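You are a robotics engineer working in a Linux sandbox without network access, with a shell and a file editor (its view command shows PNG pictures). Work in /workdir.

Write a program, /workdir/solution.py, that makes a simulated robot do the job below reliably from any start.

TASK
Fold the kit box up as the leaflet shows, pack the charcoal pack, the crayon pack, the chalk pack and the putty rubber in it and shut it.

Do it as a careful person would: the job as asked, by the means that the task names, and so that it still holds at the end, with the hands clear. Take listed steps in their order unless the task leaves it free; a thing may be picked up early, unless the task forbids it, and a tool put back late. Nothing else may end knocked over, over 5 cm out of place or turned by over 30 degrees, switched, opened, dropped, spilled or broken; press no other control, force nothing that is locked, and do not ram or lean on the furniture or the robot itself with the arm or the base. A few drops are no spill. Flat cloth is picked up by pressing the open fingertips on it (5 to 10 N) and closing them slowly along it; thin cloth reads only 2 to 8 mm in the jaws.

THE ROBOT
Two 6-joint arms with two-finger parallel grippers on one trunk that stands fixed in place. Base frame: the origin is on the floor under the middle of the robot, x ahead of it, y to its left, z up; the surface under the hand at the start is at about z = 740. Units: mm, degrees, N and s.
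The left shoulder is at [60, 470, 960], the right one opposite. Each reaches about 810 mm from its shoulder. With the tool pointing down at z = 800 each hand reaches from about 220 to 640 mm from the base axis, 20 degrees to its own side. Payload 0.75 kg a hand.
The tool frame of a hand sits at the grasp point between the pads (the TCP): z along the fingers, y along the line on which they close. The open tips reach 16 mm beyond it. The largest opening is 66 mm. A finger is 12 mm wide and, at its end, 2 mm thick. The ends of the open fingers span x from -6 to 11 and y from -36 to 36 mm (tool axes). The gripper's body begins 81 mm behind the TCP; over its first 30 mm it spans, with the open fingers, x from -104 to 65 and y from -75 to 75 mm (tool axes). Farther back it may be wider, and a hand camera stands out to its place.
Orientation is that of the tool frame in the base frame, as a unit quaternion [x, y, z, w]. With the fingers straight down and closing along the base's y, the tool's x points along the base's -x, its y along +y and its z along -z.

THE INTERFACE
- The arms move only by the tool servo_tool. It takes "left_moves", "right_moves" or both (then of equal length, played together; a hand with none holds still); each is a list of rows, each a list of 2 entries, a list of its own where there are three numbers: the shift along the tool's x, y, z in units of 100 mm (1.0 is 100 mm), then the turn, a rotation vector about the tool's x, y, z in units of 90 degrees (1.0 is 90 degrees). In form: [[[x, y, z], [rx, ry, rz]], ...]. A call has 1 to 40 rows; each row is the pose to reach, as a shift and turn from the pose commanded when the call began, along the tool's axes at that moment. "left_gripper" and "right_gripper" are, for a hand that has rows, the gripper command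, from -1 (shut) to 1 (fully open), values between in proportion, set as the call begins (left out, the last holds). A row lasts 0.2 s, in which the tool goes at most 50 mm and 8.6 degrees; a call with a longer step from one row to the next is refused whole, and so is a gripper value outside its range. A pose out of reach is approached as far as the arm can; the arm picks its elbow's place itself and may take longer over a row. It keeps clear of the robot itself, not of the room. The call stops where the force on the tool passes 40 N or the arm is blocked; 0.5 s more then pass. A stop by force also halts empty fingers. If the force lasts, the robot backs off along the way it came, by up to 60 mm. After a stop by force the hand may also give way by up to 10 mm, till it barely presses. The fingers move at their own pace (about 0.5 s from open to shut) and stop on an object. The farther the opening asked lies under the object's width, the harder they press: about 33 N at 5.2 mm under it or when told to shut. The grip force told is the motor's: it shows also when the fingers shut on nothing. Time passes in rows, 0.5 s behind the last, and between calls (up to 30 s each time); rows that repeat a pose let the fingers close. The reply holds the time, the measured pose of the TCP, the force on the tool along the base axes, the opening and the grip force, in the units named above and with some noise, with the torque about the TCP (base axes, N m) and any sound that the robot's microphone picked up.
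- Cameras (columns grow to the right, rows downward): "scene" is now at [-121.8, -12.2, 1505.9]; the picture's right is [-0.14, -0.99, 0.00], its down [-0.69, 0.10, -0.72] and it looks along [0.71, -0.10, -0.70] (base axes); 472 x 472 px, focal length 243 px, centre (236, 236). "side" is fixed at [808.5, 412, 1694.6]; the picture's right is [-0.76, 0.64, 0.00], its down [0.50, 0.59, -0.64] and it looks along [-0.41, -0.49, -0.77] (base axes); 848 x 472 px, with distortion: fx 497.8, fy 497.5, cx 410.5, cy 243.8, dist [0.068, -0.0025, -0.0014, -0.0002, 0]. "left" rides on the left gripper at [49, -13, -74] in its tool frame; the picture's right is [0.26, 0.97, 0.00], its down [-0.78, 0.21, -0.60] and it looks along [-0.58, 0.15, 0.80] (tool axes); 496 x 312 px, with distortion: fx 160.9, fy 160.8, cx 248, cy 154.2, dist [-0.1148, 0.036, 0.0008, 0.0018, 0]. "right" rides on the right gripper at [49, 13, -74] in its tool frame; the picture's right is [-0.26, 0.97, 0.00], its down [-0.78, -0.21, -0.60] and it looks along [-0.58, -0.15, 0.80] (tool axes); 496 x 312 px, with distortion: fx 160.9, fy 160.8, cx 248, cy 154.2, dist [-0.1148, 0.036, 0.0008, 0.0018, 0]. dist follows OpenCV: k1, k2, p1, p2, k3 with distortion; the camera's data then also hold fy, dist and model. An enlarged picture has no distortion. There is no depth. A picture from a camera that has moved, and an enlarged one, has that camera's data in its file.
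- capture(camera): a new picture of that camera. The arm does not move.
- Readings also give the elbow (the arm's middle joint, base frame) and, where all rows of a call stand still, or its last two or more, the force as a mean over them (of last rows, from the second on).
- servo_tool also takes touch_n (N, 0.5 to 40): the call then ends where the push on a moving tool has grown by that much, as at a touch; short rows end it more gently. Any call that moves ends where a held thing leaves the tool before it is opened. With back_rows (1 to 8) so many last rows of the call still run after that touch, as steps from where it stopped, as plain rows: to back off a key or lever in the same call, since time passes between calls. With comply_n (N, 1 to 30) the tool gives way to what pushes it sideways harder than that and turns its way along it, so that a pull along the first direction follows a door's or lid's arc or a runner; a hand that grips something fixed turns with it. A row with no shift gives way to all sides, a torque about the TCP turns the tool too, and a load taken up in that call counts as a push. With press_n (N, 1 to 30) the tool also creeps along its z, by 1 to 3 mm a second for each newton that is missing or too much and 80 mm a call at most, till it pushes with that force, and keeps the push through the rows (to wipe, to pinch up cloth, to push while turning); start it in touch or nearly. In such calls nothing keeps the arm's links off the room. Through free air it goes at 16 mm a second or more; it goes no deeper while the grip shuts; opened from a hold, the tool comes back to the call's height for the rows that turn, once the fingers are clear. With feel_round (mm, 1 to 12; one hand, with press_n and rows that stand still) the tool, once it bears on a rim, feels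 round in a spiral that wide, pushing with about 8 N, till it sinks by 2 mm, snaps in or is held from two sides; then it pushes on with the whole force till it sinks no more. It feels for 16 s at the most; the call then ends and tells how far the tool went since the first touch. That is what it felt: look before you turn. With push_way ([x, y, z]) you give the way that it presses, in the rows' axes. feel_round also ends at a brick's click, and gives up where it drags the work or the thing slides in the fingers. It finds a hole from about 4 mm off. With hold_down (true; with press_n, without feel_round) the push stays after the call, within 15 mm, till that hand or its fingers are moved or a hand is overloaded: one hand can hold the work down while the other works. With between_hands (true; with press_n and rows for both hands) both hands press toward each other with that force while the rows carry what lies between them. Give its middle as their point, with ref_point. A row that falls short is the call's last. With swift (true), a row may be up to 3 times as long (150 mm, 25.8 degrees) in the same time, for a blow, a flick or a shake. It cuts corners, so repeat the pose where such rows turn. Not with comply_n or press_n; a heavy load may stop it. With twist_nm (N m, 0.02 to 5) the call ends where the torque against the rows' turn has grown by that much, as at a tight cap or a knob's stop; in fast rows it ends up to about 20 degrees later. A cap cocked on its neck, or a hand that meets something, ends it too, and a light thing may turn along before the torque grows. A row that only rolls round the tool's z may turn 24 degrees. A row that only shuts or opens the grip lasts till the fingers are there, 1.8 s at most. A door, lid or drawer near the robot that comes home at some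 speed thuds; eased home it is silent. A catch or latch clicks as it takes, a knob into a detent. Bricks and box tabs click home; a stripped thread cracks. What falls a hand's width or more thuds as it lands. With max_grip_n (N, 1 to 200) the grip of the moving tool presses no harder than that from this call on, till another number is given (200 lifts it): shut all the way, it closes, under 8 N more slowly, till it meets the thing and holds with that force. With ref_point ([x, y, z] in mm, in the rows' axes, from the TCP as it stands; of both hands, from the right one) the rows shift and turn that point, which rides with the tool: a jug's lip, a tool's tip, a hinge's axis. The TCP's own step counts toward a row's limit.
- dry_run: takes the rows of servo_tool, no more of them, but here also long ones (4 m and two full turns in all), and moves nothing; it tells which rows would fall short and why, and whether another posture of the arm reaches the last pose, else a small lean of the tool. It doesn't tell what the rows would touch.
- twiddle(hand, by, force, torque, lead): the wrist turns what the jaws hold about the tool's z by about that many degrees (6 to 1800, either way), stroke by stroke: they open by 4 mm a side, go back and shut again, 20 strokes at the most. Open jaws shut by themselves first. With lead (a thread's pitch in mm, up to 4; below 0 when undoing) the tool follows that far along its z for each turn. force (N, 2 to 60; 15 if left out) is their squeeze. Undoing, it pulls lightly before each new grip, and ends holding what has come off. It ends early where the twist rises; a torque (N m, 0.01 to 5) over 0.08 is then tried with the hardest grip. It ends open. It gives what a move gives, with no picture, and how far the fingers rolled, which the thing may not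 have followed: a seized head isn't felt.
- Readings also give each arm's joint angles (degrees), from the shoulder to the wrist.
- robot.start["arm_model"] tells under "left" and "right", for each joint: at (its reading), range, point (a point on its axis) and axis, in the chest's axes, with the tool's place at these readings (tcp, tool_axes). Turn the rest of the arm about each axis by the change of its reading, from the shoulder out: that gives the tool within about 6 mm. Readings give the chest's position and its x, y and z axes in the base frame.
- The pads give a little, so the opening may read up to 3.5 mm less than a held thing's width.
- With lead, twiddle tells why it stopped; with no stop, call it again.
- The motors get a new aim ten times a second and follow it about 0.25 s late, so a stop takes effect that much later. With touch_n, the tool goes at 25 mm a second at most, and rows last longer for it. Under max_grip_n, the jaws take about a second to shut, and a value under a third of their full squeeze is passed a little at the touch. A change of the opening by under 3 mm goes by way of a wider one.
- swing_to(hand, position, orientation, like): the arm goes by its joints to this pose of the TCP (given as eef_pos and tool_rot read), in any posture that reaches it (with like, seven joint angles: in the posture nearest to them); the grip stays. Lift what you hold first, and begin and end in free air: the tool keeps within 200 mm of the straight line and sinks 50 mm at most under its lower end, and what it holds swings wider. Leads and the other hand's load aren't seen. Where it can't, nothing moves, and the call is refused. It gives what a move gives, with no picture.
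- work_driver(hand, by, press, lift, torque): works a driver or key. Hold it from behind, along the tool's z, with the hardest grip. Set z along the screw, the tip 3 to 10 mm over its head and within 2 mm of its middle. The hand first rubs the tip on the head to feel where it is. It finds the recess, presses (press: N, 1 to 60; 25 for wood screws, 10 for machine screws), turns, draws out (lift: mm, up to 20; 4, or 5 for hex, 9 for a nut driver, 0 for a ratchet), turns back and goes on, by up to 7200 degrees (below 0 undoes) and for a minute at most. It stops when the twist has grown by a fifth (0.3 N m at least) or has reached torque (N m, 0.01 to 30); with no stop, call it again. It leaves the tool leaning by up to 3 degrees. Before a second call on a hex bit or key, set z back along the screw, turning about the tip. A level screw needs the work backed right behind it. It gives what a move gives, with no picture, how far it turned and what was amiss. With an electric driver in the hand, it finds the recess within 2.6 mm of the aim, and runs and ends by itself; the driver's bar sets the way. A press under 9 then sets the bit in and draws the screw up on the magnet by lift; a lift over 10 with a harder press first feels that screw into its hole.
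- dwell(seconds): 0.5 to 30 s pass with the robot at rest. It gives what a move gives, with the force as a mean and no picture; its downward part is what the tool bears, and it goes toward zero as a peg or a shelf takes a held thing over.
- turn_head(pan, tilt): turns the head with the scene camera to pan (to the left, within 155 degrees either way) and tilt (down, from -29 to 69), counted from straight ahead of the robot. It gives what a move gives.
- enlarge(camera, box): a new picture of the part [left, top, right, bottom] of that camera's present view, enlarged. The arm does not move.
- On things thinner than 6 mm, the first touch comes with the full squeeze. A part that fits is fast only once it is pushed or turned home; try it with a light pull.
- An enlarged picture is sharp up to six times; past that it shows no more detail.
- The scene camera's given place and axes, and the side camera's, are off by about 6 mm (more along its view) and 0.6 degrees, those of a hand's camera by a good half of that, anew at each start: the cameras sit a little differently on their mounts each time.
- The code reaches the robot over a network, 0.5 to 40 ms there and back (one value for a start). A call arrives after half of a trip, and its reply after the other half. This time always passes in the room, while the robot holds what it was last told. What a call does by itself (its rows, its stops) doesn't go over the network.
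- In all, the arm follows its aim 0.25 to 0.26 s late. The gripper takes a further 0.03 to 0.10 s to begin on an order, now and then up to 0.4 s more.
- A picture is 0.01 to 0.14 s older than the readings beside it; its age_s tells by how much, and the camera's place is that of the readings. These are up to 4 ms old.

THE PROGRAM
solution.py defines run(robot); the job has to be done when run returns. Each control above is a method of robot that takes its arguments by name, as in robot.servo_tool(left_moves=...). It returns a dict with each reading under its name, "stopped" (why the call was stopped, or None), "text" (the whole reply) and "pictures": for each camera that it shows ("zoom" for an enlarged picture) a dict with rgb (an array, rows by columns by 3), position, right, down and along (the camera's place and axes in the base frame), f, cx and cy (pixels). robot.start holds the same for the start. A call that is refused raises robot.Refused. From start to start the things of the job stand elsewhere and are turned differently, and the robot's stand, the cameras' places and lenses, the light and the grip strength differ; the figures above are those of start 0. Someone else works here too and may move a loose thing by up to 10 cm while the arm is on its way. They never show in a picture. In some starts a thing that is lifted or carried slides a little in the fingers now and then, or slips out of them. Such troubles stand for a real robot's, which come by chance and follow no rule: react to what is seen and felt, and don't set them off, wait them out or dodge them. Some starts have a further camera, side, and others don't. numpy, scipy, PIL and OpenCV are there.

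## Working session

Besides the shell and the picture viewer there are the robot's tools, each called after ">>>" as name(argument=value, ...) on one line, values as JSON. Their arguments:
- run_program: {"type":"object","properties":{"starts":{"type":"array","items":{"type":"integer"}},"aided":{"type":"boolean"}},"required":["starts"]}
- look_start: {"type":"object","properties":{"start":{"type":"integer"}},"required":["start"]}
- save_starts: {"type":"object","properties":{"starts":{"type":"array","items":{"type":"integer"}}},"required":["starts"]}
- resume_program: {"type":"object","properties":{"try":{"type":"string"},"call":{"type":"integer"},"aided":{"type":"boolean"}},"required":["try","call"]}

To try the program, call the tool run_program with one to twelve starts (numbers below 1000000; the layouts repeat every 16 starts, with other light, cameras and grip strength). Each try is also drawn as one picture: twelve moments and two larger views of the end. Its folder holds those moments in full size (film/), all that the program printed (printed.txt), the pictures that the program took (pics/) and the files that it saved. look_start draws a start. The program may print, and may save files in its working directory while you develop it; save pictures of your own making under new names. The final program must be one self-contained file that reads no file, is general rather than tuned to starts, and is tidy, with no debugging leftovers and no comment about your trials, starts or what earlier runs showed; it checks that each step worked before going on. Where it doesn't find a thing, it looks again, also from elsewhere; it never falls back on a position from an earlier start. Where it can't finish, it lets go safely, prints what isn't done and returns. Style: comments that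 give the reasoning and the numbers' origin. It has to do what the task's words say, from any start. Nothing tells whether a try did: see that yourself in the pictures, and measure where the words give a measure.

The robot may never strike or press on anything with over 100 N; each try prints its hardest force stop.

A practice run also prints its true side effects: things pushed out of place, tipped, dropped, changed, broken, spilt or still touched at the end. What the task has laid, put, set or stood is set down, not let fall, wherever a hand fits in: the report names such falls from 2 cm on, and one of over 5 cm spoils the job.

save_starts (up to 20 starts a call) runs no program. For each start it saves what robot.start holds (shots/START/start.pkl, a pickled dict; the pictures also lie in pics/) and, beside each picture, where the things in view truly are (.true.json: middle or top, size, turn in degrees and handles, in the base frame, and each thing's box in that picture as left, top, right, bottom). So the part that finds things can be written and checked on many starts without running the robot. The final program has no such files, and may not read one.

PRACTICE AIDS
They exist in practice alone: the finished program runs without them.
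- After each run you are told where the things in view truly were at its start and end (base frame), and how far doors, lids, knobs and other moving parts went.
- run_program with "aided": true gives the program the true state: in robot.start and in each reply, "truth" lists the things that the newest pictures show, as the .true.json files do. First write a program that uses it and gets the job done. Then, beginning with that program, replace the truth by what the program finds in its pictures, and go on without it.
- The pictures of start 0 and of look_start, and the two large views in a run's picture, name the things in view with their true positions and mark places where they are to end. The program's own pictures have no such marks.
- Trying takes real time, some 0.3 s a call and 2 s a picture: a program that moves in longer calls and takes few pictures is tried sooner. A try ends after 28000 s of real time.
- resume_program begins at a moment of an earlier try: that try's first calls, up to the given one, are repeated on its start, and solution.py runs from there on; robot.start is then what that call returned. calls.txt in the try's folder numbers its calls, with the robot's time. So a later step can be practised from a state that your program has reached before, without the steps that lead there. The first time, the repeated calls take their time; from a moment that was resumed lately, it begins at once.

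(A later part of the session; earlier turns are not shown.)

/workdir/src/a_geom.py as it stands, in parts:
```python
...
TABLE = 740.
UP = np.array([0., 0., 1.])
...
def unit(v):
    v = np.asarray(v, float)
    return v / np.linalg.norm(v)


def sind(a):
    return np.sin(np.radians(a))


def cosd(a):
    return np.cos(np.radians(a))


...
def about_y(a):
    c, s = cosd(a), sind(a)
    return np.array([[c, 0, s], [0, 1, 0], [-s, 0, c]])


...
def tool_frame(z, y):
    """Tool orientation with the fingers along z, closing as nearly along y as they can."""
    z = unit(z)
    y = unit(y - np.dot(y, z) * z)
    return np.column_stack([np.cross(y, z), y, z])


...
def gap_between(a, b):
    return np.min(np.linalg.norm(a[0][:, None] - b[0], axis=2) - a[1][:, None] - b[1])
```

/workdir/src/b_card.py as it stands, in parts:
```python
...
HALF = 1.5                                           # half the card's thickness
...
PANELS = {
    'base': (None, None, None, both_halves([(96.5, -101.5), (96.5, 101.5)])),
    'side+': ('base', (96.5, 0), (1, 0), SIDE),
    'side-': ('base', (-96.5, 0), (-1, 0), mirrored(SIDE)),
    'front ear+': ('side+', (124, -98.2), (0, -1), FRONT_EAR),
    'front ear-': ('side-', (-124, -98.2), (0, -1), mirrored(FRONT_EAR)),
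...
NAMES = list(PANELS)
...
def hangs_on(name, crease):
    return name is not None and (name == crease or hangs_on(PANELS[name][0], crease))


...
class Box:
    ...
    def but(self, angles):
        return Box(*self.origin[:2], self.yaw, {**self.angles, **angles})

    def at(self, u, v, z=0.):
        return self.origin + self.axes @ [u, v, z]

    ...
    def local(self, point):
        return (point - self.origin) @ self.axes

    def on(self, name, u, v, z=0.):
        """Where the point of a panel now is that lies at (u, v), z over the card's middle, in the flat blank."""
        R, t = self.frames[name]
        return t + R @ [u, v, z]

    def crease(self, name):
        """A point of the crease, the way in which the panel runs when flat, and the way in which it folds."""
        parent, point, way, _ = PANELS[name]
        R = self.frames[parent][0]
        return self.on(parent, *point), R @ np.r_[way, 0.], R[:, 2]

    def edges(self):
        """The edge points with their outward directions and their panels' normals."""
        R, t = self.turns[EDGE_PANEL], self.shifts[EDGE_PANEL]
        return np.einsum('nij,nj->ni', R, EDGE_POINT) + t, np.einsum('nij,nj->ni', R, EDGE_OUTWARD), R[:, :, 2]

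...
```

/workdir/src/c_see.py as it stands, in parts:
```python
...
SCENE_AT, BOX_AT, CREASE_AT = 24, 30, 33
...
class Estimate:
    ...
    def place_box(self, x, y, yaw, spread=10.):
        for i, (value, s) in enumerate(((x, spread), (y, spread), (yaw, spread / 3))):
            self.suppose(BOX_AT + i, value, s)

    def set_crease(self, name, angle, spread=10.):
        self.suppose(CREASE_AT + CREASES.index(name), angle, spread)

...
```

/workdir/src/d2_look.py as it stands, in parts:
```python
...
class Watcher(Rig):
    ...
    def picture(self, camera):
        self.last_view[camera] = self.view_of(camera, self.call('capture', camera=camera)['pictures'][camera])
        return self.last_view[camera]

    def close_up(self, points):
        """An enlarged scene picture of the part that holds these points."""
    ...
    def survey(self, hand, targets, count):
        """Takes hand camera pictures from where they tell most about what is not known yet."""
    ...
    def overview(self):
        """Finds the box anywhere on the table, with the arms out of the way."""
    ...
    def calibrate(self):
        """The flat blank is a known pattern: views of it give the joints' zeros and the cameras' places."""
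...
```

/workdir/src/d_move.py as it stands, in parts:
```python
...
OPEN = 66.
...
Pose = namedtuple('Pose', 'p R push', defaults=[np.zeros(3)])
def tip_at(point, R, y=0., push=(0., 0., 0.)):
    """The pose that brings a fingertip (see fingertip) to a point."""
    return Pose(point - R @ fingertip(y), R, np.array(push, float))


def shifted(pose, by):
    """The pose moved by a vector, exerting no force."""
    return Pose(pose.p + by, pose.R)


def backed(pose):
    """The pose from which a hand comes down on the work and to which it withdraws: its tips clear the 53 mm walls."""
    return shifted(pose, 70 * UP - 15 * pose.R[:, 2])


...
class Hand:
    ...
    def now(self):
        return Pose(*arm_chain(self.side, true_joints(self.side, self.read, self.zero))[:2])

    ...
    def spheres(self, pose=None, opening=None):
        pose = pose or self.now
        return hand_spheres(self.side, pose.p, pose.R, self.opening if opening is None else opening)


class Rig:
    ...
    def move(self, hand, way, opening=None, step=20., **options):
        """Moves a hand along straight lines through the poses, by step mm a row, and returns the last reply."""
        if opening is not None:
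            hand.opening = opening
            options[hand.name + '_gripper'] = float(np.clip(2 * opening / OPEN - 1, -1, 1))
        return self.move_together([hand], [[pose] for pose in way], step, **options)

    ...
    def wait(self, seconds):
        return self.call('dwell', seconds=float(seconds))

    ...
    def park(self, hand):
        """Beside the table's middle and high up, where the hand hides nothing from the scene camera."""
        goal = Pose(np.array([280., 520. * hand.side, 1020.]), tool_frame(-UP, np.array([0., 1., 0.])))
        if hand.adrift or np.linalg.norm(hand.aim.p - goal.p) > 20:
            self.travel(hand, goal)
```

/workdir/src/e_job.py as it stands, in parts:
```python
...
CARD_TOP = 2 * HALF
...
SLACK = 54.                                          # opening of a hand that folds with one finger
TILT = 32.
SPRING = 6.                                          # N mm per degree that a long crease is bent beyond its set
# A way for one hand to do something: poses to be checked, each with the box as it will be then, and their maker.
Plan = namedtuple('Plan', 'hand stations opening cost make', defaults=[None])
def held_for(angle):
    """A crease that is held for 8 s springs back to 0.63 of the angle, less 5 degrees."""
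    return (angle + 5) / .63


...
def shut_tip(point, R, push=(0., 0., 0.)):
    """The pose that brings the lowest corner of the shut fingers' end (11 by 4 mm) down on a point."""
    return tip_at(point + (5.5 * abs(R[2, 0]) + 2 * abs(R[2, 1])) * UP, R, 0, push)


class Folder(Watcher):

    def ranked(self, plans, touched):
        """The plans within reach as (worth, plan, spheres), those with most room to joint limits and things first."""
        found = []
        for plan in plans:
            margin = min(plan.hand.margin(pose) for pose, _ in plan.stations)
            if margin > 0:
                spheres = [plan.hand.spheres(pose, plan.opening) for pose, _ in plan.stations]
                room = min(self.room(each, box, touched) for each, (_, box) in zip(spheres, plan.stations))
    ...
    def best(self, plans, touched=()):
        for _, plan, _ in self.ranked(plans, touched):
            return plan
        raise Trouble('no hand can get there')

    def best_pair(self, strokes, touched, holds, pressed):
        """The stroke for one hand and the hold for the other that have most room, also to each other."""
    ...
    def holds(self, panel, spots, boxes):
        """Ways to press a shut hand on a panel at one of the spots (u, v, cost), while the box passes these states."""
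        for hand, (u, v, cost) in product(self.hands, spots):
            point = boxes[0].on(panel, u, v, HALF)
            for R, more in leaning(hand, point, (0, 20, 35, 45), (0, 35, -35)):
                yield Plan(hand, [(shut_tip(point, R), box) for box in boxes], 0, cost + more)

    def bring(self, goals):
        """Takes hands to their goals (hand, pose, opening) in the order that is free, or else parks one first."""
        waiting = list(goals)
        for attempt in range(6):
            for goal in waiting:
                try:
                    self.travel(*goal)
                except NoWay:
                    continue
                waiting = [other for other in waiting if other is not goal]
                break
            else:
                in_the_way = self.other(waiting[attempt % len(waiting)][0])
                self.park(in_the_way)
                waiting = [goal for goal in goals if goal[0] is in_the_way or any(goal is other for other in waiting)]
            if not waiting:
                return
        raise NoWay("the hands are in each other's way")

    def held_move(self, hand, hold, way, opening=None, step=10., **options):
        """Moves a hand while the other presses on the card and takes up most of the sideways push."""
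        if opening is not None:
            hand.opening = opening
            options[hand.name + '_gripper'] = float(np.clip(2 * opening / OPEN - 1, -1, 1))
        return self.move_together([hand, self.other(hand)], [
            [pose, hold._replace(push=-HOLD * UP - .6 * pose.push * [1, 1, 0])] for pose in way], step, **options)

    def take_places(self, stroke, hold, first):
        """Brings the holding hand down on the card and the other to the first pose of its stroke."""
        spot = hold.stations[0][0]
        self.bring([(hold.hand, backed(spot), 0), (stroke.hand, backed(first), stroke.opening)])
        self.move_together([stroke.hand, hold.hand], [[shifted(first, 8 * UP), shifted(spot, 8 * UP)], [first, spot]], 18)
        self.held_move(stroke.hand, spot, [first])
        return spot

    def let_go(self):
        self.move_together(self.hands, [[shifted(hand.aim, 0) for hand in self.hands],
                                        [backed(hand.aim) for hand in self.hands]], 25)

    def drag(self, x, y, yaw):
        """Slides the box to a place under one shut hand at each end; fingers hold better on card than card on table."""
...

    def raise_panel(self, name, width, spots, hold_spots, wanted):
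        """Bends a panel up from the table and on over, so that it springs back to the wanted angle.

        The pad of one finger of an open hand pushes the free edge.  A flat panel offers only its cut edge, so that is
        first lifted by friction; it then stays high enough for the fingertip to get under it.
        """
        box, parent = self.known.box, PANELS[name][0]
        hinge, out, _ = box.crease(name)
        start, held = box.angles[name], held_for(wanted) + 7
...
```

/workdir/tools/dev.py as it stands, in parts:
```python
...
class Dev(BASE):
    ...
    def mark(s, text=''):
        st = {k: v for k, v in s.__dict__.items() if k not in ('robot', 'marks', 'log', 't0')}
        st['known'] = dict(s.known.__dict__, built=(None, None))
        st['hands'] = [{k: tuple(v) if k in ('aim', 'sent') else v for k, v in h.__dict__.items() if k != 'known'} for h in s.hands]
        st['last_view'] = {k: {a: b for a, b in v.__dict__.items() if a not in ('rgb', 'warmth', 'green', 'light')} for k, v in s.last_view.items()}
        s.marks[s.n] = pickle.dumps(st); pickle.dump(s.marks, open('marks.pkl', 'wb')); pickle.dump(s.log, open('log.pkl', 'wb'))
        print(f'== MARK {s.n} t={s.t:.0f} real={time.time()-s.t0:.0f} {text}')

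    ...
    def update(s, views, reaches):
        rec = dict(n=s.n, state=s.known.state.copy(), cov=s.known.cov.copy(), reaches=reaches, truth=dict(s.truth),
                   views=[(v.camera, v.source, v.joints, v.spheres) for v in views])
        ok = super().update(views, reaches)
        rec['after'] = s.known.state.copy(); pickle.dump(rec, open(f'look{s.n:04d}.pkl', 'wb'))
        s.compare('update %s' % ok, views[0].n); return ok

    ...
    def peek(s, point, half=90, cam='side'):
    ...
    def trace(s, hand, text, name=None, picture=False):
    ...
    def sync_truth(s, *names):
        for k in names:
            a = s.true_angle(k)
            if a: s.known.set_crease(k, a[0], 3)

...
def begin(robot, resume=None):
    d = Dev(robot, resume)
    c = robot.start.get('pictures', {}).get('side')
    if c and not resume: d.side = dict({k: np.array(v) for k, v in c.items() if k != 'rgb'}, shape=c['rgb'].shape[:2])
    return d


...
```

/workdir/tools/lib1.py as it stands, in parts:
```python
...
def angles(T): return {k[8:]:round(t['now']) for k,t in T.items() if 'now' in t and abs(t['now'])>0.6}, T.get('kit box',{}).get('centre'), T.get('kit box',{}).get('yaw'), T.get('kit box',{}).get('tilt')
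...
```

View /workdir/pics/m.png

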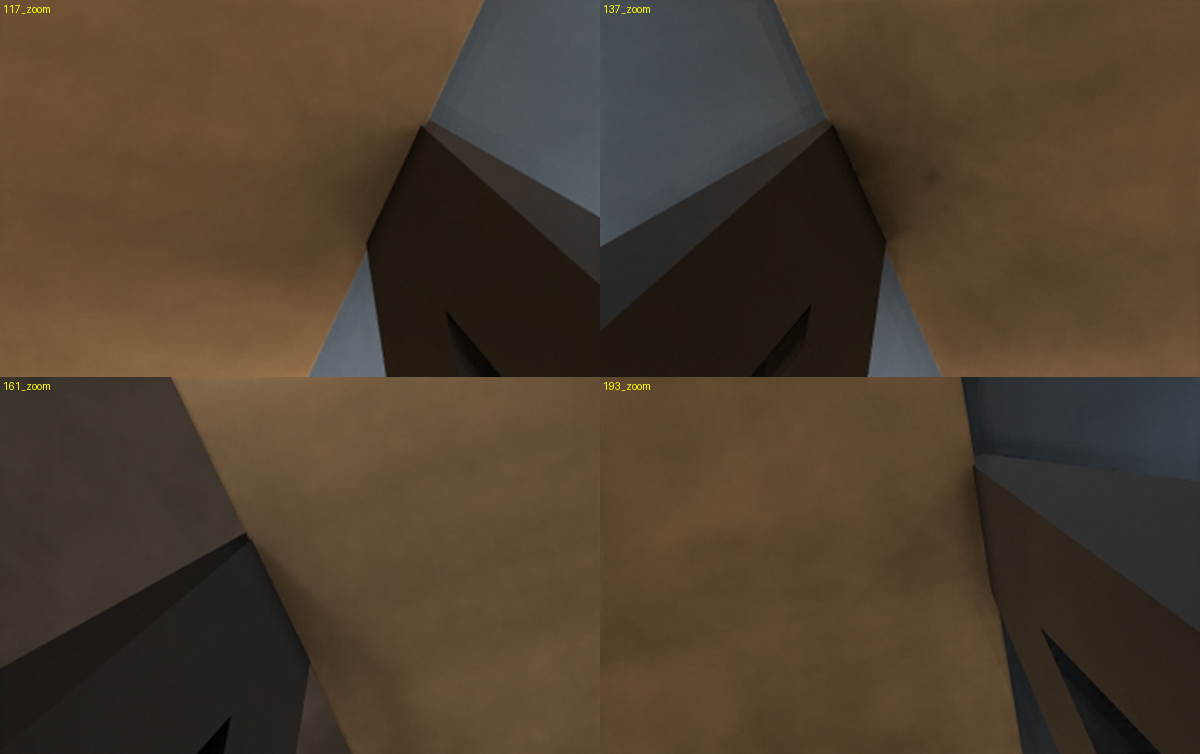

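```bash
cd /workdir; python - <<'EOF'
s=open('src/e_job.py').read()
head=s[:s.index("    def raise_panel(")]
head=head.replace("TILT = 32.\nSPRING = 6.                                          # N mm per degree that a long crease is bent beyond its set\n","")
head=head.replace('''class Folder(Watcher):
''','''def against(point, normal, R, y=0., force=0., clear=0.):
    """The pose in which the foremost corner of a fingertip (or of both, if y is 0) pushes a point along the normal."""
    lead = 2 * abs(normal @ R[:, 1]) if y == 0 else 2 * max(0, np.sign(y) * normal @ R[:, 1])
    return tip_at(point - (5.5 * abs(normal @ R[:, 0]) + lead + clear) * normal, R, y, force * normal)


def tilted(toward, tilt, flip):
    """Fingers that point down and by this angle toward a level direction, and close along it."""
    return tool_frame(toward * sind(tilt) - UP * cosd(tilt), flip * (toward * cosd(tilt) + UP * sind(tilt)))


def along_table(rows, stage):
    """The values at a fractional row number."""
    return [np.interp(stage, range(len(rows)), column) for column in zip(*rows)]


class Handler(Watcher):
    """Chooses hands and postures, and has one hand hold the box while the other works on it."""
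''')
open('src/e_job.py','w').write(head.rstrip()+'\n')
open('src/f_fold.py','w').write('''

WIDTH = {'side+': 53, 'side-': 53, 'wing+': 45, 'wing-': 45, 'flap': 45, 'inner': 52}      # from crease to free edge
TILT = 27.
# Rolling the front: angles of the front wall, its top and the inner wall, and the tilt of the tool.
ROLL = [(0, 2, 10, 45), (20, 8, 15, 45), (45, 25, 25, 45), (70, 40, 40, 45), (90, 50, 45, 35), (90, 70, 65, 16), (90, 90, 90, 0)]


class Folder(Handler):

    def spots(self, name):
        """Places along a crease at which to take its panel, with their costs."""
        reach = 0 if name == 'inner' else 60 if 'side' in name else 30
        return [(spot, abs(spot) / 15) for spot in range(-reach, reach + 1, 30)]

    def plan_crack(self, box, name):
        hinge, out, _ = box.crease(name)

        def maker(spot, flip, lean):
            def pose(tilt, opening, force=0.):
                tip = hinge + spot * np.cross(UP, out) + (WIDTH[name] - 1 - opening) * out
                return tip_at(tip + (HALF + 5.5 * abs(sind(lean))) * UP, tilted(out, tilt, flip) @ about_y(lean),
                              -flip * opening / 2, -force * (UP + out / 6))
            return pose

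        span = WIDTH[name] + 6
        return self.best([Plan(hand, [(make(0, span), box), (make(TILT, span), box)], span, abs(lean) / 6 + cost, make)
                          for hand, (spot, cost), flip, lean in product(self.hands, self.spots(name), (1, -1), (0, 12, -12))
                          for make in [maker(spot, flip, lean)]], NAMES)

    def crack(self, name):
        """Gives a flat panel a first bend, after which its edge stays high enough for a fingertip to get under it.

        One fingertip is pressed into the crease, the other is closed on the cut edge and takes it up by friction as
        the tool tilts.  The squeeze stays within the gripper, where the friction of the arm's joints cannot take it
        away.  The edge slips at about 1.5 degrees for each newton, so 22 N carry it to the 30 degrees that it needs.
        """
        plan = self.plan_crack(self.known.box, name)
        hand, pose, span, out = plan.hand, plan.make, plan.opening, self.known.box.crease(name)[1]
        level = -np.degrees(np.arcsin(CARD_TOP / span))              # one tip on the card, the other on the table
        seat = shifted(pose(level - 2, span), span * sind(2) * UP)
        self.make_room(plan)
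        self.bring([(hand, backed(shifted(seat, 7 * out)), span)])
        # The outer tip first runs along the table against the edge, which puts the inner one right whatever the error.
        self.move(hand, [shifted(seat, 7 * out + 7 * UP), shifted(seat, 7 * out)], step=14)
        self.move(hand, [Pose(seat.p + 7 * out, seat.R, -2 * UP), Pose(seat.p, seat.R, -2 * UP - 3 * out)], step=4)
        self.move(hand, [pose(level - .5, span, 4), pose(level - .5, span, 24)])
        # As the tool tilts, the load passes to the inner tip; a slow start lets the outer one bite low on the edge.
        tight = WIDTH[name] - 2
        self.move(hand, [pose(level - .5 + 2 * k, span + (tight - span) * k, 24) for k in np.linspace(0, 1, 8)],
                  tight - 12, max_grip_n=22)
        self.trace(hand, 'closed', name)
        self.move(hand, [pose(tilt, tight, 24) for tilt in np.r_[level + 1.5:3:.7, 3:TILT:1.4, [TILT] * 8]])
        self.trace(hand, 'tilted', name, True)
        slipped = hand.width < tight - 7
        self.move(hand, [shifted(hand.aim, 0), shifted(hand.aim, 12 * UP)], span, max_grip_n=200)
        self.move(hand, [backed(hand.aim)])
        self.known.set_crease(name, 2 if slipped else 11, 4)
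        self.known.place_box(*self.known.state[BOX_AT:CREASE_AT], 5)
        return hand

    def plan_sweep(self, box, name, held):
        (hinge, out, _), parent = box.crease(name), PANELS[name][0]

        def maker(spot, flip, lean, tilt):
            R = tilted(-out, tilt, -flip) @ about_y(lean)
            face = out * sind(tilt + 4) + UP * cosd(tilt + 4)            # the pad leans out by 4 degrees

            def pose(angle, along=0., across=0.):
                """The fingertip reaches 13 mm past the edge, and pushes along the panel and across it."""
                e, n = out * cosd(angle) + UP * sind(angle), UP * cosd(angle) - out * sind(angle)
                tip = hinge + spot * np.cross(UP, out) + WIDTH[name] * e - HALF * n - 13 * (face if angle < 86 - tilt else e)
                tip[2] = max(tip[2], TABLE)
                return tip_at(tip + 5.5 * abs(sind(lean)) * (face if angle < 90 else -n), R, flip * SLACK / 2,
                              across * n - along * e)
            return pose

        stages = [(angle, box.but({name: angle})) for angle in (60, 105, held)]
        strokes = [Plan(hand, [(shifted(make(box.angles[name]), 10 * out), box)] + [(make(angle), b) for angle, b in stages],
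                        SLACK, abs(lean) / 10 + cost + (14 - tilt) / 5, make)
                   for hand, (spot, cost), flip, lean, tilt
                   in product(self.hands, self.spots(name), (1, -1), (0, 20, -20, 35, -35), (7, 14))
                   for make in [maker(spot, flip, lean, tilt)]]
        # The other hand presses on the neighbouring panel, clear of where this one comes down.
        (u, v), (du, dv) = PANELS[name][1:3]
        spots = [(u - far * du + aside * dv, v - far * dv + aside * du, far / 30 + abs(aside) / 15)
                 for far, aside in product((75, 110, 140), (0, 30, -30, 60, -60))]
        return self.best_pair(strokes, [n for n in NAMES if hangs_on(n, name)] + [parent],
                              self.holds(parent, spots, [box] + [b for _, b in stages]), [parent])

    def sweep(self, name, wanted):
        """Bends a panel on over with the pad of one finger, so far that it springs back to the wanted angle."""
        box, held = self.known.box, held_for(wanted) + 7             # the fingers and the box give way by 7 degrees
        stroke, hold = self.plan_sweep(box, name, held)
        hand, pose, out, start = stroke.hand, stroke.make, box.crease(name)[1], box.angles[name]
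        spot = self.take_places(stroke, hold, shifted(stroke.stations[0][0], UP))
        arc = np.linspace(start, held, int((held - start) / 8) + 2)
        force = 14.
        self.held_move(hand, spot, [pose(angle, 5 * (angle < 55), min(2 + (angle - start) / 7, force)) for angle in arc], step=8)
        for _ in range(4):
            miss = (pose(held).p - hand.now.p) @ (UP * cosd(held) - out * sind(held))
            force = np.clip(force + miss, 0, 22)
            self.held_move(hand, spot, [pose(held, 0, force)] * 7)
        self.trace(hand, 'held %.0f by %.1f N' % (held, force), name, True)
        self.held_move(hand, spot, [pose(angle) for angle in np.linspace(held, wanted - 15, 7)], step=14)
        self.let_go()
        self.known.set_crease(name, wanted, 12)
        self.known.place_box(*self.known.state[BOX_AT:CREASE_AT], 5)
        return hand

    def plan_ear(self, box, name, held):
        hinge, out, inward = box.crease(name)
        rise = np.cross(out, inward) * np.sign(np.cross(out, inward)[2])
        foot = hinge - 17 * rise                     # a push this low hardly bends the side wall

        def maker(lean, swing, flip):
            R = tilted(-out * cosd(swing) - unit(inward * [1, 1, 0]) * sind(swing), lean, flip)

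            def pose(angle, force=0., clear=0.):
                e, n = out * cosd(angle) + inward * sind(angle), inward * cosd(angle) - out * sind(angle)
                return against(foot + 43 * e - HALF * n, n, R, 0, force, clear)
            return pose

        stages = [(angle, box.but({name: angle})) for angle in (70, held)]
        strokes = [Plan(hand, [(make(box.angles[name], 0, 22), box)] + [(make(angle), b) for angle, b in stages], 0,
                        abs(swing - 20) / 10, make)
                   for hand, swing, flip in product(self.hands, (-15, 0, 20, 40, 60), (1, -1))
                   for make in [maker(32, swing, flip)]]
        end = np.sign(PANELS[name][1][1])
        spots = [(u, -end * v, abs(u) / 30 + v / 30) for u, v in product((0, 40, -40), (0, 30, 55))]
        return self.best_pair(strokes, [name, PANELS[name][0], 'base', 'front', 'back'],
                              self.holds('base', spots, [box] + [b for _, b in stages]), ['base'])

    def fold_ear(self, name, wanted):
        """Pushes an ear round its upright crease with the shut fingers, tips first."""
        box, held = self.known.box, held_for(wanted)
        stroke, hold = self.plan_ear(box, name, held)
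        hand, pose, start = stroke.hand, stroke.make, box.angles[name]
        spot = self.take_places(stroke, hold, stroke.stations[0][0])
        force = 5.
        self.held_move(hand, spot, [pose(angle, force * (angle - start) / (held - start))
                                    for angle in np.linspace(start, held, int((held - start) / 12) + 2)])
        for _ in range(4):
            miss = (pose(held).p - hand.now.p) @ pose(held, 1).push
            force = np.clip(force + miss, -4, 14)
            self.held_move(hand, spot, [pose(held, force)] * 7)
        self.trace(hand, 'held %.0f by %.1f N' % (held, force), [name, PANELS[name][0]], True)
        self.held_move(hand, spot, [pose(angle) for angle in np.linspace(held, wanted - 25, 6)], step=14)
        self.let_go()
        self.known.set_crease(name, wanted, 10)
        self.known.place_box(*self.known.state[BOX_AT:CREASE_AT], 4)
        return hand

    def plan_front(self, box):
        inward = box.way(0, 1)

        def maker(u, flip, lean):
            def state(stage, force=0.):
                """Pose and opening with which the upper tip is on the inner wall and the lower behind the front wall."""
                *angles, tilt = along_table(ROLL, stage)
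                b = box.but(dict(zip(('front', 'top', 'inner'), angles)))
                point, normal = b.on('inner', u, -200, -HALF), b.frames['inner'][0][:, 2]
                opening = min((point[2] - TABLE - 8) / sind(45) if stage < 2 else OPEN, 58,
                              (box.local(point)[1] + 103.5) / cosd(tilt) if stage >= 4 else OPEN)
                opening = max(opening, 0)
                R = tilted(inward, tilt, flip) @ about_y(lean)
                pose = against(point, normal, R, flip * max(opening, .1) / 2, force)
                return pose._replace(p=pose.p + max(0, 2.5 - stage * 20) * UP * 0), opening, b
            return state

        strokes = [Plan(hand, [make(stage)[::2] for stage in (1, 2, 3, 4, 6)], 58, abs(lean) / 6 + abs(u) / 15, make)
                   for hand, u, flip, lean in product(self.hands, (0, 20, -20), (1, -1), (0, 15, -15))
                   for make in [maker(u, flip, lean)]]
        spots = [(u, v, abs(u) / 30 + v / 30) for u, v in product((0, 40, -40), (0, 30, 55))]
        return self.best_pair(strokes, NAMES, self.holds('base', spots, [b for _, b in strokes[0].stations]), ['base'])

    def roll_front(self):
        """Raises the front wall and rolls its top and the inner wall over the ears, in one stroke."""
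        box = self.known.box
        stroke, hold = self.plan_front(box)
        hand, state, inward = stroke.hand, stroke.make, box.way(0, 1)
        under = shut_tip(box.at(box.local(state(0)[0].p)[0], -200, .5), state(0)[0].R)
        under = shifted(under, (box.local(state(0)[0].p)[0] - box.local(under.p)[0]) * box.way(1, 0))
        spot = self.take_places(stroke._replace(opening=0), hold, shifted(under, -25 * inward))
        self.held_move(hand, spot, [under._replace(push=2 * inward)], step=8)
        names = ['front', 'top', 'inner', 'front ear+', 'front ear-']
        self.trace(hand, 'under', names, True)
        last = 0
        for stage in (.3, .65, 1, 2, 3, 4, 4.33, 4.67, 5, 5.25, 5.5, 5.75, 6):
            way = [state(k, min(2 + 2 * k, 7) if k <= 4 else 7 * (6 - k) / 2)[0] for k in np.linspace(last, stage, 4)[1:]]
            reply = self.held_move(hand, spot, way, state(stage)[1], step=10, max_grip_n=18)
            self.trace(hand, 'stage %.2f' % stage, names, stage in (1, 2, 3, 4, 5, 5.5, 6))
            last = stage
        self.held_move(hand, spot, [shifted(hand.aim, 0)] * 8, 4)
        self.trace(hand, 'pinched', names, True)
        self.wait(4)
        self.held_move(hand, spot, [hand.aim] * 3, 24, max_grip_n=200)
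        self.trace(hand, 'opened', names, True)
        self.let_go()
        for name in ('front', 'top', 'inner'):
            self.known.set_crease(name, 90, 5)
        self.known.place_box(*self.known.state[BOX_AT:CREASE_AT], 5)
        return hand
''')
s=open('src/e_job.py').read()
s=s.replace('''    def bring(self, goals):''','''    def make_room(self, plan):
        """Parks the other hand unless it is well clear of a plan for one hand."""
        other = self.other(plan.hand)
        if min(gap_between(plan.hand.spheres(pose), other.spheres()) for pose, _ in plan.stations) < 90:
            self.park(other)

    def bring(self, goals):''')
open('src/e_job.py','w').write(s)
EOF
cat tools/build.sh; cat tools/load.py
cat > tools/x1.py <<'EOF'
def check(d, *names):
    d.peek(d.known.box.crease(names[0])[0] + 20 * UP); d.sync_truth(*names)
    views = [d.picture(k.name) for k in d.hands]
    if not d.update(views, (12, 8, 5, 3)): d.update(d.survey(d.hands[1], [d.known.box.at(0, 100)], 2), (20, 12, 8, 5, 3))
    d.mark(names[0])

def shift(d, *place):
    d.drag(*place); d.overview(); d.update([d.close_up(d.known.box.edges()[0])] + d.survey(d.hands[1], [d.known.box.at(0, 100)], 2), (20, 12, 8, 5, 3)); d.mark('moved')

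def crack(d, name):
    for _ in range(3):
        d.crack(name); check(d, name)
        if d.known.box.angles[name] > 5: break

def panel(d, name, wanted):
    crack(d, name); d.sweep(name, wanted); check(d, name)

def ear(d, name, wanted):
    d.fold_ear(name, wanted); check(d, name, PANELS[name][0])

@quiet
def run(robot):
    d = begin(robot, ('030', 64)) if robot.start['t'] else begin(robot)
    if not d.n: d.calibrate(); d.drag(400, 150, 180)
    panel(d, 'side-', 93); panel(d, 'wing-', 95); shift(d, 435, 140, 180); panel(d, 'side+', 93)
    for name in ('front ear+', 'front ear-', 'back ear+', 'back ear-'): ear(d, name, 85)
    crack(d, 'inner'); d.roll_front(); check(d, 'front', 'top', 'inner')
    panel(d, 'flap', 98); panel(d, 'wing+', 95)
EOF
```

```text
#!/bin/bash
cd /workdir; cat src/a_geom.py src/b_card.py src/c_see.py src/c2_find.py src/d_move.py src/d2_look.py src/e_*.py "$@" > solution.py; python -m py_compile solution.py
import glob
SRC=''.join(open(f).read() for f in [f'/workdir/src/{n}.py' for n in 'a_geom b_card c_see c2_find d_move d2_look e_job'.split()] if glob.glob(f))
exec(SRC)
import pickle, json, time
np.set_printoptions(precision=1,suppress=True,linewidth=200)
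def truth_of(n):
    T={}
    for f in glob.glob(f'/workdir/shots/{n}/pics/*.true.json'):
        for t in json.load(open(f))['things']: T[t['name']]=t
    return T
```

```bash
cd /workdir; ls; ls src tools; wc -l src/*.py tools/*.py; cat tools/build.sh; cat tools/load.py; cat tools/tr.sh
```

```text
__pycache__
log.pkl
old
pics
runs
shots
solution.py
src
start0
states.pkl
tools
views.pkl
src:
a_geom.py
b_card.py
c2_find.py
c_see.py
d2_look.py
d_move.py
e_job.py
f_fold.py

tools:
build.sh
common.py
dev.py
drawfit.py
e1.py
e10.py
e2.py
e3.py
e4.py
e5.py
e6.py
e7.py
e8.py
e9.py
fitarm.py
fitj.py
fitviews.py
lib0.py
lib1.py
load.py
mock.py
mock2.py
mont.py
tr.sh
vis.py
x1.py
x2.py
x3.py
   156 src/a_geom.py
   127 src/b_card.py
    56 src/c2_find.py
   228 src/c_see.py
    99 src/d2_look.py
   214 src/d_move.py
   153 src/e_job.py
   203 src/f_fold.py
    21 tools/common.py
   126 tools/dev.py
     5 tools/drawfit.py
    12 tools/e1.py
    14 tools/e10.py
    19 tools/e2.py
    21 tools/e3.py
    31 tools/e4.py
    29 tools/e5.py
    21 tools/e6.py
    42 tools/e7.py
    23 tools/e8.py
    19 tools/e9.py
    22 tools/fitarm.py
    31 tools/fitj.py
    17 tools/fitviews.py
   127 tools/lib0.py
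   167 tools/lib1.py
    10 tools/load.py
    48 tools/mock.py
    60 tools/mock2.py
    12 tools/mont.py
   121 tools/vis.py
    28 tools/x1.py
    13 tools/x2.py
    10 tools/x3.py
  2285 total
#!/bin/bash
cd /workdir; cat src/a_geom.py src/b_card.py src/c_see.py src/c2_find.py src/d_move.py src/d2_look.py src/e_*.py "$@" > solution.py; python -m py_compile solution.py
import glob
SRC=''.join(open(f).read() for f in [f'/workdir/src/{n}.py' for n in 'a_geom b_card c_see c2_find d_move d2_look e_job'.split()] if glob.glob(f))
exec(SRC)
import pickle, json, time
np.set_printoptions(precision=1,suppress=True,linewidth=200)
def truth_of(n):
    T={}
    for f in glob.glob(f'/workdir/shots/{n}/pics/*.true.json'):
        for t in json.load(open(f))['things']: T[t['name']]=t
    return T
#!/bin/bash
# tr.sh N pattern: the last N runs' traces, short
cd /workdir; for r in $(ls -d runs/* | tail -$1); do echo $r; grep -E "$2|TROUB|STOP|Error|REFUS" $r/trace.txt | sed -e 's/  */ /g' -e 's/\[ /[/g' -e 's/, 74[0-9].0\]/]/' | cut -c1-${3:-150}; done
```

```bash
cd /workdir; cat src/a_geom.py src/b_card.py
```

```text
"""Folds the kit box, packs the four packs in it and shuts it.

Lengths are in mm, angles in degrees, forces in N.  Positions are true ones in the base frame; the arms' readings
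are corrected by a calibration that is made on the flat blank at the beginning.
"""
from collections import namedtuple
from copy import copy
from itertools import product

import cv2
import numpy as np
from scipy.optimize import least_squares
from scipy.spatial.transform import Rotation

TABLE = 740.
UP = np.array([0., 0., 1.])


class Trouble(Exception):
    """A step did not go as planned.  The hands withdraw and the step is planned anew from a fresh look."""


class NoWay(Trouble):
    """Something stands in a hand's way."""


def unit(v):
    v = np.asarray(v, float)
    return v / np.linalg.norm(v)


def sind(a):
    return np.sin(np.radians(a))


def cosd(a):
    return np.cos(np.radians(a))


def wrap(a, period=360.):
    return (a + period / 2) % period - period / 2


def turn(vector):
    """Rotation matrix of a rotation vector in degrees."""
    return Rotation.from_rotvec(np.radians(vector)).as_matrix()


def turn_of(R):
    return np.degrees(Rotation.from_matrix(R).as_rotvec())


def about_y(a):
    c, s = cosd(a), sind(a)
    return np.array([[c, 0, s], [0, 1, 0], [-s, 0, c]])


def about_z(a):
    c, s = cosd(a), sind(a)
    return np.array([[c, -s, 0], [s, c, 0], [0, 0, 1]])


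def tool_frame(z, y):
    """Tool orientation with the fingers along z, closing as nearly along y as they can."""
    z = unit(z)
    y = unit(y - np.dot(y, z) * z)
    return np.column_stack([np.cross(y, z), y, z])


# ---------------------------------------------------------------------------------------------------- the arms
# Link lengths and joint ranges (less a little) are those of robot.start["arm_model"]; the wrist is kept off its
# straight, singular posture.  "side" is +1 for the left arm and -1 for the right one, whose rolling joints count
# the other way round.
UPPER_ARM = np.array([59.55, 0., 300.])
FOREARM = 300.
WRIST_TO_TCP = 199.7
JOINT_RANGE = np.array([[-172, 172], [-102, 68], [4, 176], [-150, 150], [10, 122], [-168, 168.]])
STIFFNESS = np.array([8., 5.2, 7.5, 1.8, 3.4, 1.])   # N m per degree by which a joint trails its command


def shoulder(side):
    return np.array([60., 470. * side, 960.])


def arm_chain(side, q):
    """TCP, tool orientation, and each joint's axis and a point on it."""
    A = about_z(-side * q[0])
    B = A @ about_y(q[1])
    C = B @ about_y(q[2])
    D = C @ about_z(-side * q[3])
    R = D @ about_y(q[4]) @ about_z(-side * q[5])
    s = shoulder(side)
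    elbow = s + B @ UPPER_ARM
    wrist = elbow + FOREARM * C[:, 2]
    axes = np.array([-side * UP, A[:, 1], A[:, 1], -side * C[:, 2], D[:, 1], -side * R[:, 2]])
    return wrist + WRIST_TO_TCP * R[:, 2], R, axes, np.array([s, s, elbow, wrist, wrist, wrist])


def arm_joints(side, p, R):
    """Joint angles for a pose with the wrist bent down, and their margin to the ends of range and reach."""
    w = p - WRIST_TO_TCP * R[:, 2] - shoulder(side)
    upper, kink = np.linalg.norm(UPPER_ARM), np.degrees(np.arctan2(UPPER_ARM[0], UPPER_ARM[2]))
    reach = np.linalg.norm(w)
    bend = np.degrees(np.arccos(np.clip((reach ** 2 - upper ** 2 - FOREARM ** 2) / (2 * upper * FOREARM), -1, 1)))
    pan = np.degrees(np.arctan2(w[1], w[0]))
    lift = np.degrees(np.arctan2(np.hypot(w[0], w[1]), w[2])
                      - np.arctan2(FOREARM * sind(bend), upper + FOREARM * cosd(bend)))
    M = (about_z(pan) @ about_y(lift + bend)).T @ R
    q = np.r_[-side * pan, lift - kink, bend + kink, np.degrees(
        [-side * np.arctan2(M[1, 2], M[0, 2]), np.arccos(np.clip(M[2, 2], -1, 1)),
         -side * np.arctan2(M[2, 1], -M[2, 0])])]
    # The last 10 mm of reach leave the elbow nearly straight; 3 mm of reach count as a degree.
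    return q, min(np.min(q - JOINT_RANGE[:, 0]), np.min(JOINT_RANGE[:, 1] - q), (596 - reach) / 3)


def joint_load(side, q):
    """Degrees by which gravity pulls each joint off its command, and half the play that its friction leaves.

    The factors (degrees per metre of lever) were fitted to readings against commands in free air.
    """
    _, R, axes, at = arm_chain(side, q)
    elbow, wrist = at[2], at[3]
    hand = wrist + 100 * R[:, 2]

    def lever(i, point):
        d = point - at[i]
        return (axes[i, 1] * d[0] - axes[i, 0] * d[1]) / 1000

    sag = np.array([0, .32 * lever(1, elbow) + 1.23 * lever(1, wrist) + 1.46 * lever(1, hand),
                    .28 * lever(2, wrist) + 1.07 * lever(2, hand), 4.3 * lever(3, hand), 2.1 * lever(4, hand), 0])
    return sag, np.array([.16, .28 + 1.7 * abs(lever(1, hand)), .42, .17, .28, .18])


def fingertip(y=0.):
    """Middle of a fingertip's end in the tool frame; y is half the opening, signed for the finger meant."""
    return np.array([2.5, y, 16.])


FINGER = ((2, 10, 6), (4, -8, 12), (8, -35, 19), (12, -65, 25))     # spheres: outward of the pad, along z, radius


def hand_spheres(side, p, R, opening):
    """Centres and radii of spheres that cover the gripper (the interface gives its size) and the forearm."""
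    y = opening / 2
    parts = np.array([[0, s * (y + d), z, r] for s in (1, -1) for d, z, r in FINGER]
                     + [[0, 50, -100, 27], [0, -50, -100, 27], [0, 0, -108, 38], [48, 0, -82, 22], [-76, 0, -108, 32],
                        [-42, 0, -118, 30], [0, 0, -155, 42], [0, 0, -200, 40]], float)
    at = arm_chain(side, arm_joints(side, p, R)[0])[3]
    forearm = [at[3] + (at[2] - at[3]) * k for k in (.2, .4, .6, .8, 1)]
    return np.vstack([p + parts[:, :3] @ R.T, forearm]), np.r_[parts[:, 3], [38] * 5]


def gap_between(a, b):
    return np.min(np.linalg.norm(a[0][:, None] - b[0], axis=2) - a[1][:, None] - b[1])


# ---------------------------------------------------------------------------------------------------- the blank
# Box axes: the origin lies on the table under the middle of the base, v runs toward the lid, u across.
# The outlines were measured on pictures of the flat blank.
HALF = 1.5                                           # half the card's thickness


def mirrored(outline):
    return [(-u, v) for u, v in outline[::-1]]


def both_halves(outline):
    return outline + mirrored(outline)


SIDE = [(96.5, -98.5), (149.6, -98.5), (149.6, 98.5), (96.5, 98.5)]
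BACK_EAR = [(100.2, 98.2), (147.9, 98.2), (147.9, 138.2), (137.9, 157.9), (100.2, 157.9)]
FRONT_EAR = [(u, -v) for u, v in BACK_EAR[::-1]]
WING = [(91.9, 160), (102, 162.1), (110.3, 168.2), (119.4, 178.1), (127.7, 191.3), (137, 208.7), (137, 323.5),
        (91.9, 340.5)]
# name: (panel that it hangs on, a point of its crease, way from the crease to its free edge, outline)
PANELS = {
    'base': (None, None, None, both_halves([(96.5, -101.5), (96.5, 101.5)])),
    'side+': ('base', (96.5, 0), (1, 0), SIDE),
    'side-': ('base', (-96.5, 0), (-1, 0), mirrored(SIDE)),
    'front ear+': ('side+', (124, -98.2), (0, -1), FRONT_EAR),
    'front ear-': ('side-', (-124, -98.2), (0, -1), mirrored(FRONT_EAR)),
    'back ear+': ('side+', (124, 98.2), (0, 1), BACK_EAR),
    'back ear-': ('side-', (-124, 98.2), (0, 1), mirrored(BACK_EAR)),
    'front': ('base', (0, -101.5), (0, -1), both_halves([(97.9, -154.6), (97.9, -101.5)])),
    'top': ('front', (0, -154.6), (0, -1), both_halves([(93.7, -161.4), (93.7, -154.6)])),
    'inner': ('top', (0, -161.4), (0, -1), both_halves(
        [(34.6, -213), (36.8, -216), (68.4, -216), (70.3, -213), (90.5, -213), (93.7, -161.4)])),
    'back': ('base', (0, 101.5), (0, 1), both_halves([(96.5, 101.5), (96.5, 154.6)])),
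    'lid': ('back', (0, 154.6), (0, 1), both_halves([(91.9, 154.6), (91.9, 347.6)])),
    'wing+': ('lid', (91.9, 266), (1, 0), WING),
    'wing-': ('lid', (-91.9, 266), (-1, 0), mirrored(WING)),
    'flap': ('lid', (0, 347.6), (0, 1), both_halves([(86.5, 347.6), (75.5, 392.6)])),
}
NAMES = list(PANELS)
CREASES = NAMES[1:]


def edge_points():
    """Points every 5 mm round all panels: their panel's number, flat position and outward direction."""
    found = []
    for i, (_, _, _, outline) in enumerate(PANELS.values()):
        corners = np.array(outline, float)
        for a, b in zip(corners, np.roll(corners, -1, 0)):
            count, along = int(np.linalg.norm(b - a) / 5), unit(b - a)
            found += [[i, *(a + (b - a) * (j + .5) / count), 0, along[1], -along[0], 0] for j in range(count)]
    found = np.array(found)
    return found[:, 0].astype(int), found[:, 1:4], found[:, 4:]


def half_planes(outline):
    """Outward directions and distances of the sides of an outline's hull, repeated to make eight of them."""
    hull = cv2.convexHull(np.float32(outline))[:, 0].astype(float)
    along = np.roll(hull, -1, 0) - hull
    outward = np.c_[along[:, 1], -along[:, 0]] / np.linalg.norm(along, axis=1)[:, None]
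    return np.resize(outward, (8, 2)).T, np.resize(np.sum(outward * hull, 1), (1, 8))


def hangs_on(name, crease):
    return name is not None and (name == crease or hangs_on(PANELS[name][0], crease))


EDGE_PANEL, EDGE_POINT, EDGE_OUTWARD = edge_points()
OUTWARD, LIMIT = (np.array(part) for part in zip(*(half_planes(panel[3]) for panel in PANELS.values())))
MOVED_BY = np.array([[hangs_on(name, crease) for crease in CREASES] for name in NAMES])


class Box:
    """The blank at some place with its creases at some angles (0 flat, 90 as in the shut box)."""

    def __init__(self, x, y, yaw, angles):
        self.origin, self.yaw, self.axes = np.array([x, y, TABLE]), yaw, about_z(yaw)
        self.angles = {name: angles.get(name, 0.) for name in CREASES}
        # For each panel, rotation and shift from flat box coordinates to the base frame.
        self.frames = {'base': (self.axes, self.origin + HALF * UP)}
        for name in CREASES:
            parent, point, (du, dv), _ = PANELS[name]
            fold, point = turn(np.array([dv, -du, 0]) * self.angles[name]), np.r_[point, 0.]
            R, t = self.frames[parent]
            self.frames[name] = R @ fold, t + R @ (point - fold @ point)
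        self.turns, self.shifts = (np.array(part) for part in zip(*self.frames.values()))

    def but(self, angles):
        return Box(*self.origin[:2], self.yaw, {**self.angles, **angles})

    def at(self, u, v, z=0.):
        return self.origin + self.axes @ [u, v, z]

    def way(self, u, v, z=0.):
        return self.axes @ [u, v, z]

    def local(self, point):
        return (point - self.origin) @ self.axes

    def on(self, name, u, v, z=0.):
        """Where the point of a panel now is that lies at (u, v), z over the card's middle, in the flat blank."""
        R, t = self.frames[name]
        return t + R @ [u, v, z]

    def crease(self, name):
        """A point of the crease, the way in which the panel runs when flat, and the way in which it folds."""
        parent, point, way, _ = PANELS[name]
        R = self.frames[parent][0]
        return self.on(parent, *point), R @ np.r_[way, 0.], R[:, 2]

    def edges(self):
        """The edge points with their outward directions and their panels' normals."""
        R, t = self.turns[EDGE_PANEL], self.shifts[EDGE_PANEL]
        return np.einsum('nij,nj->ni', R, EDGE_POINT) + t, np.einsum('nij,nj->ni', R, EDGE_OUTWARD), R[:, :, 2]

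    def first_hit(self, eye, rays):
        """For each ray, the multiple of its length at which it first meets a panel (infinite if it meets none)."""
        start, ways = (eye - self.shifts[:, None]) @ self.turns, rays @ self.turns
        far = -start[..., 2] / np.where(np.abs(ways[..., 2]) < 1e-9, 1e-9, ways[..., 2])
        inside = np.all((start[..., :2] + far[..., None] * ways[..., :2]) @ OUTWARD < LIMIT, 2)
        return np.min(np.where(inside & (far > 0), far, np.inf), 0)

    def gaps(self, spheres):
        """Gaps between the panels (rows) and spheres (columns)."""
        flat = (spheres[0] - self.shifts[:, None]) @ self.turns
        beside = np.maximum(np.max(flat[..., :2] @ OUTWARD - LIMIT, 2), 0)
        return np.hypot(beside, flat[..., 2]) - spheres[1] - HALF
```

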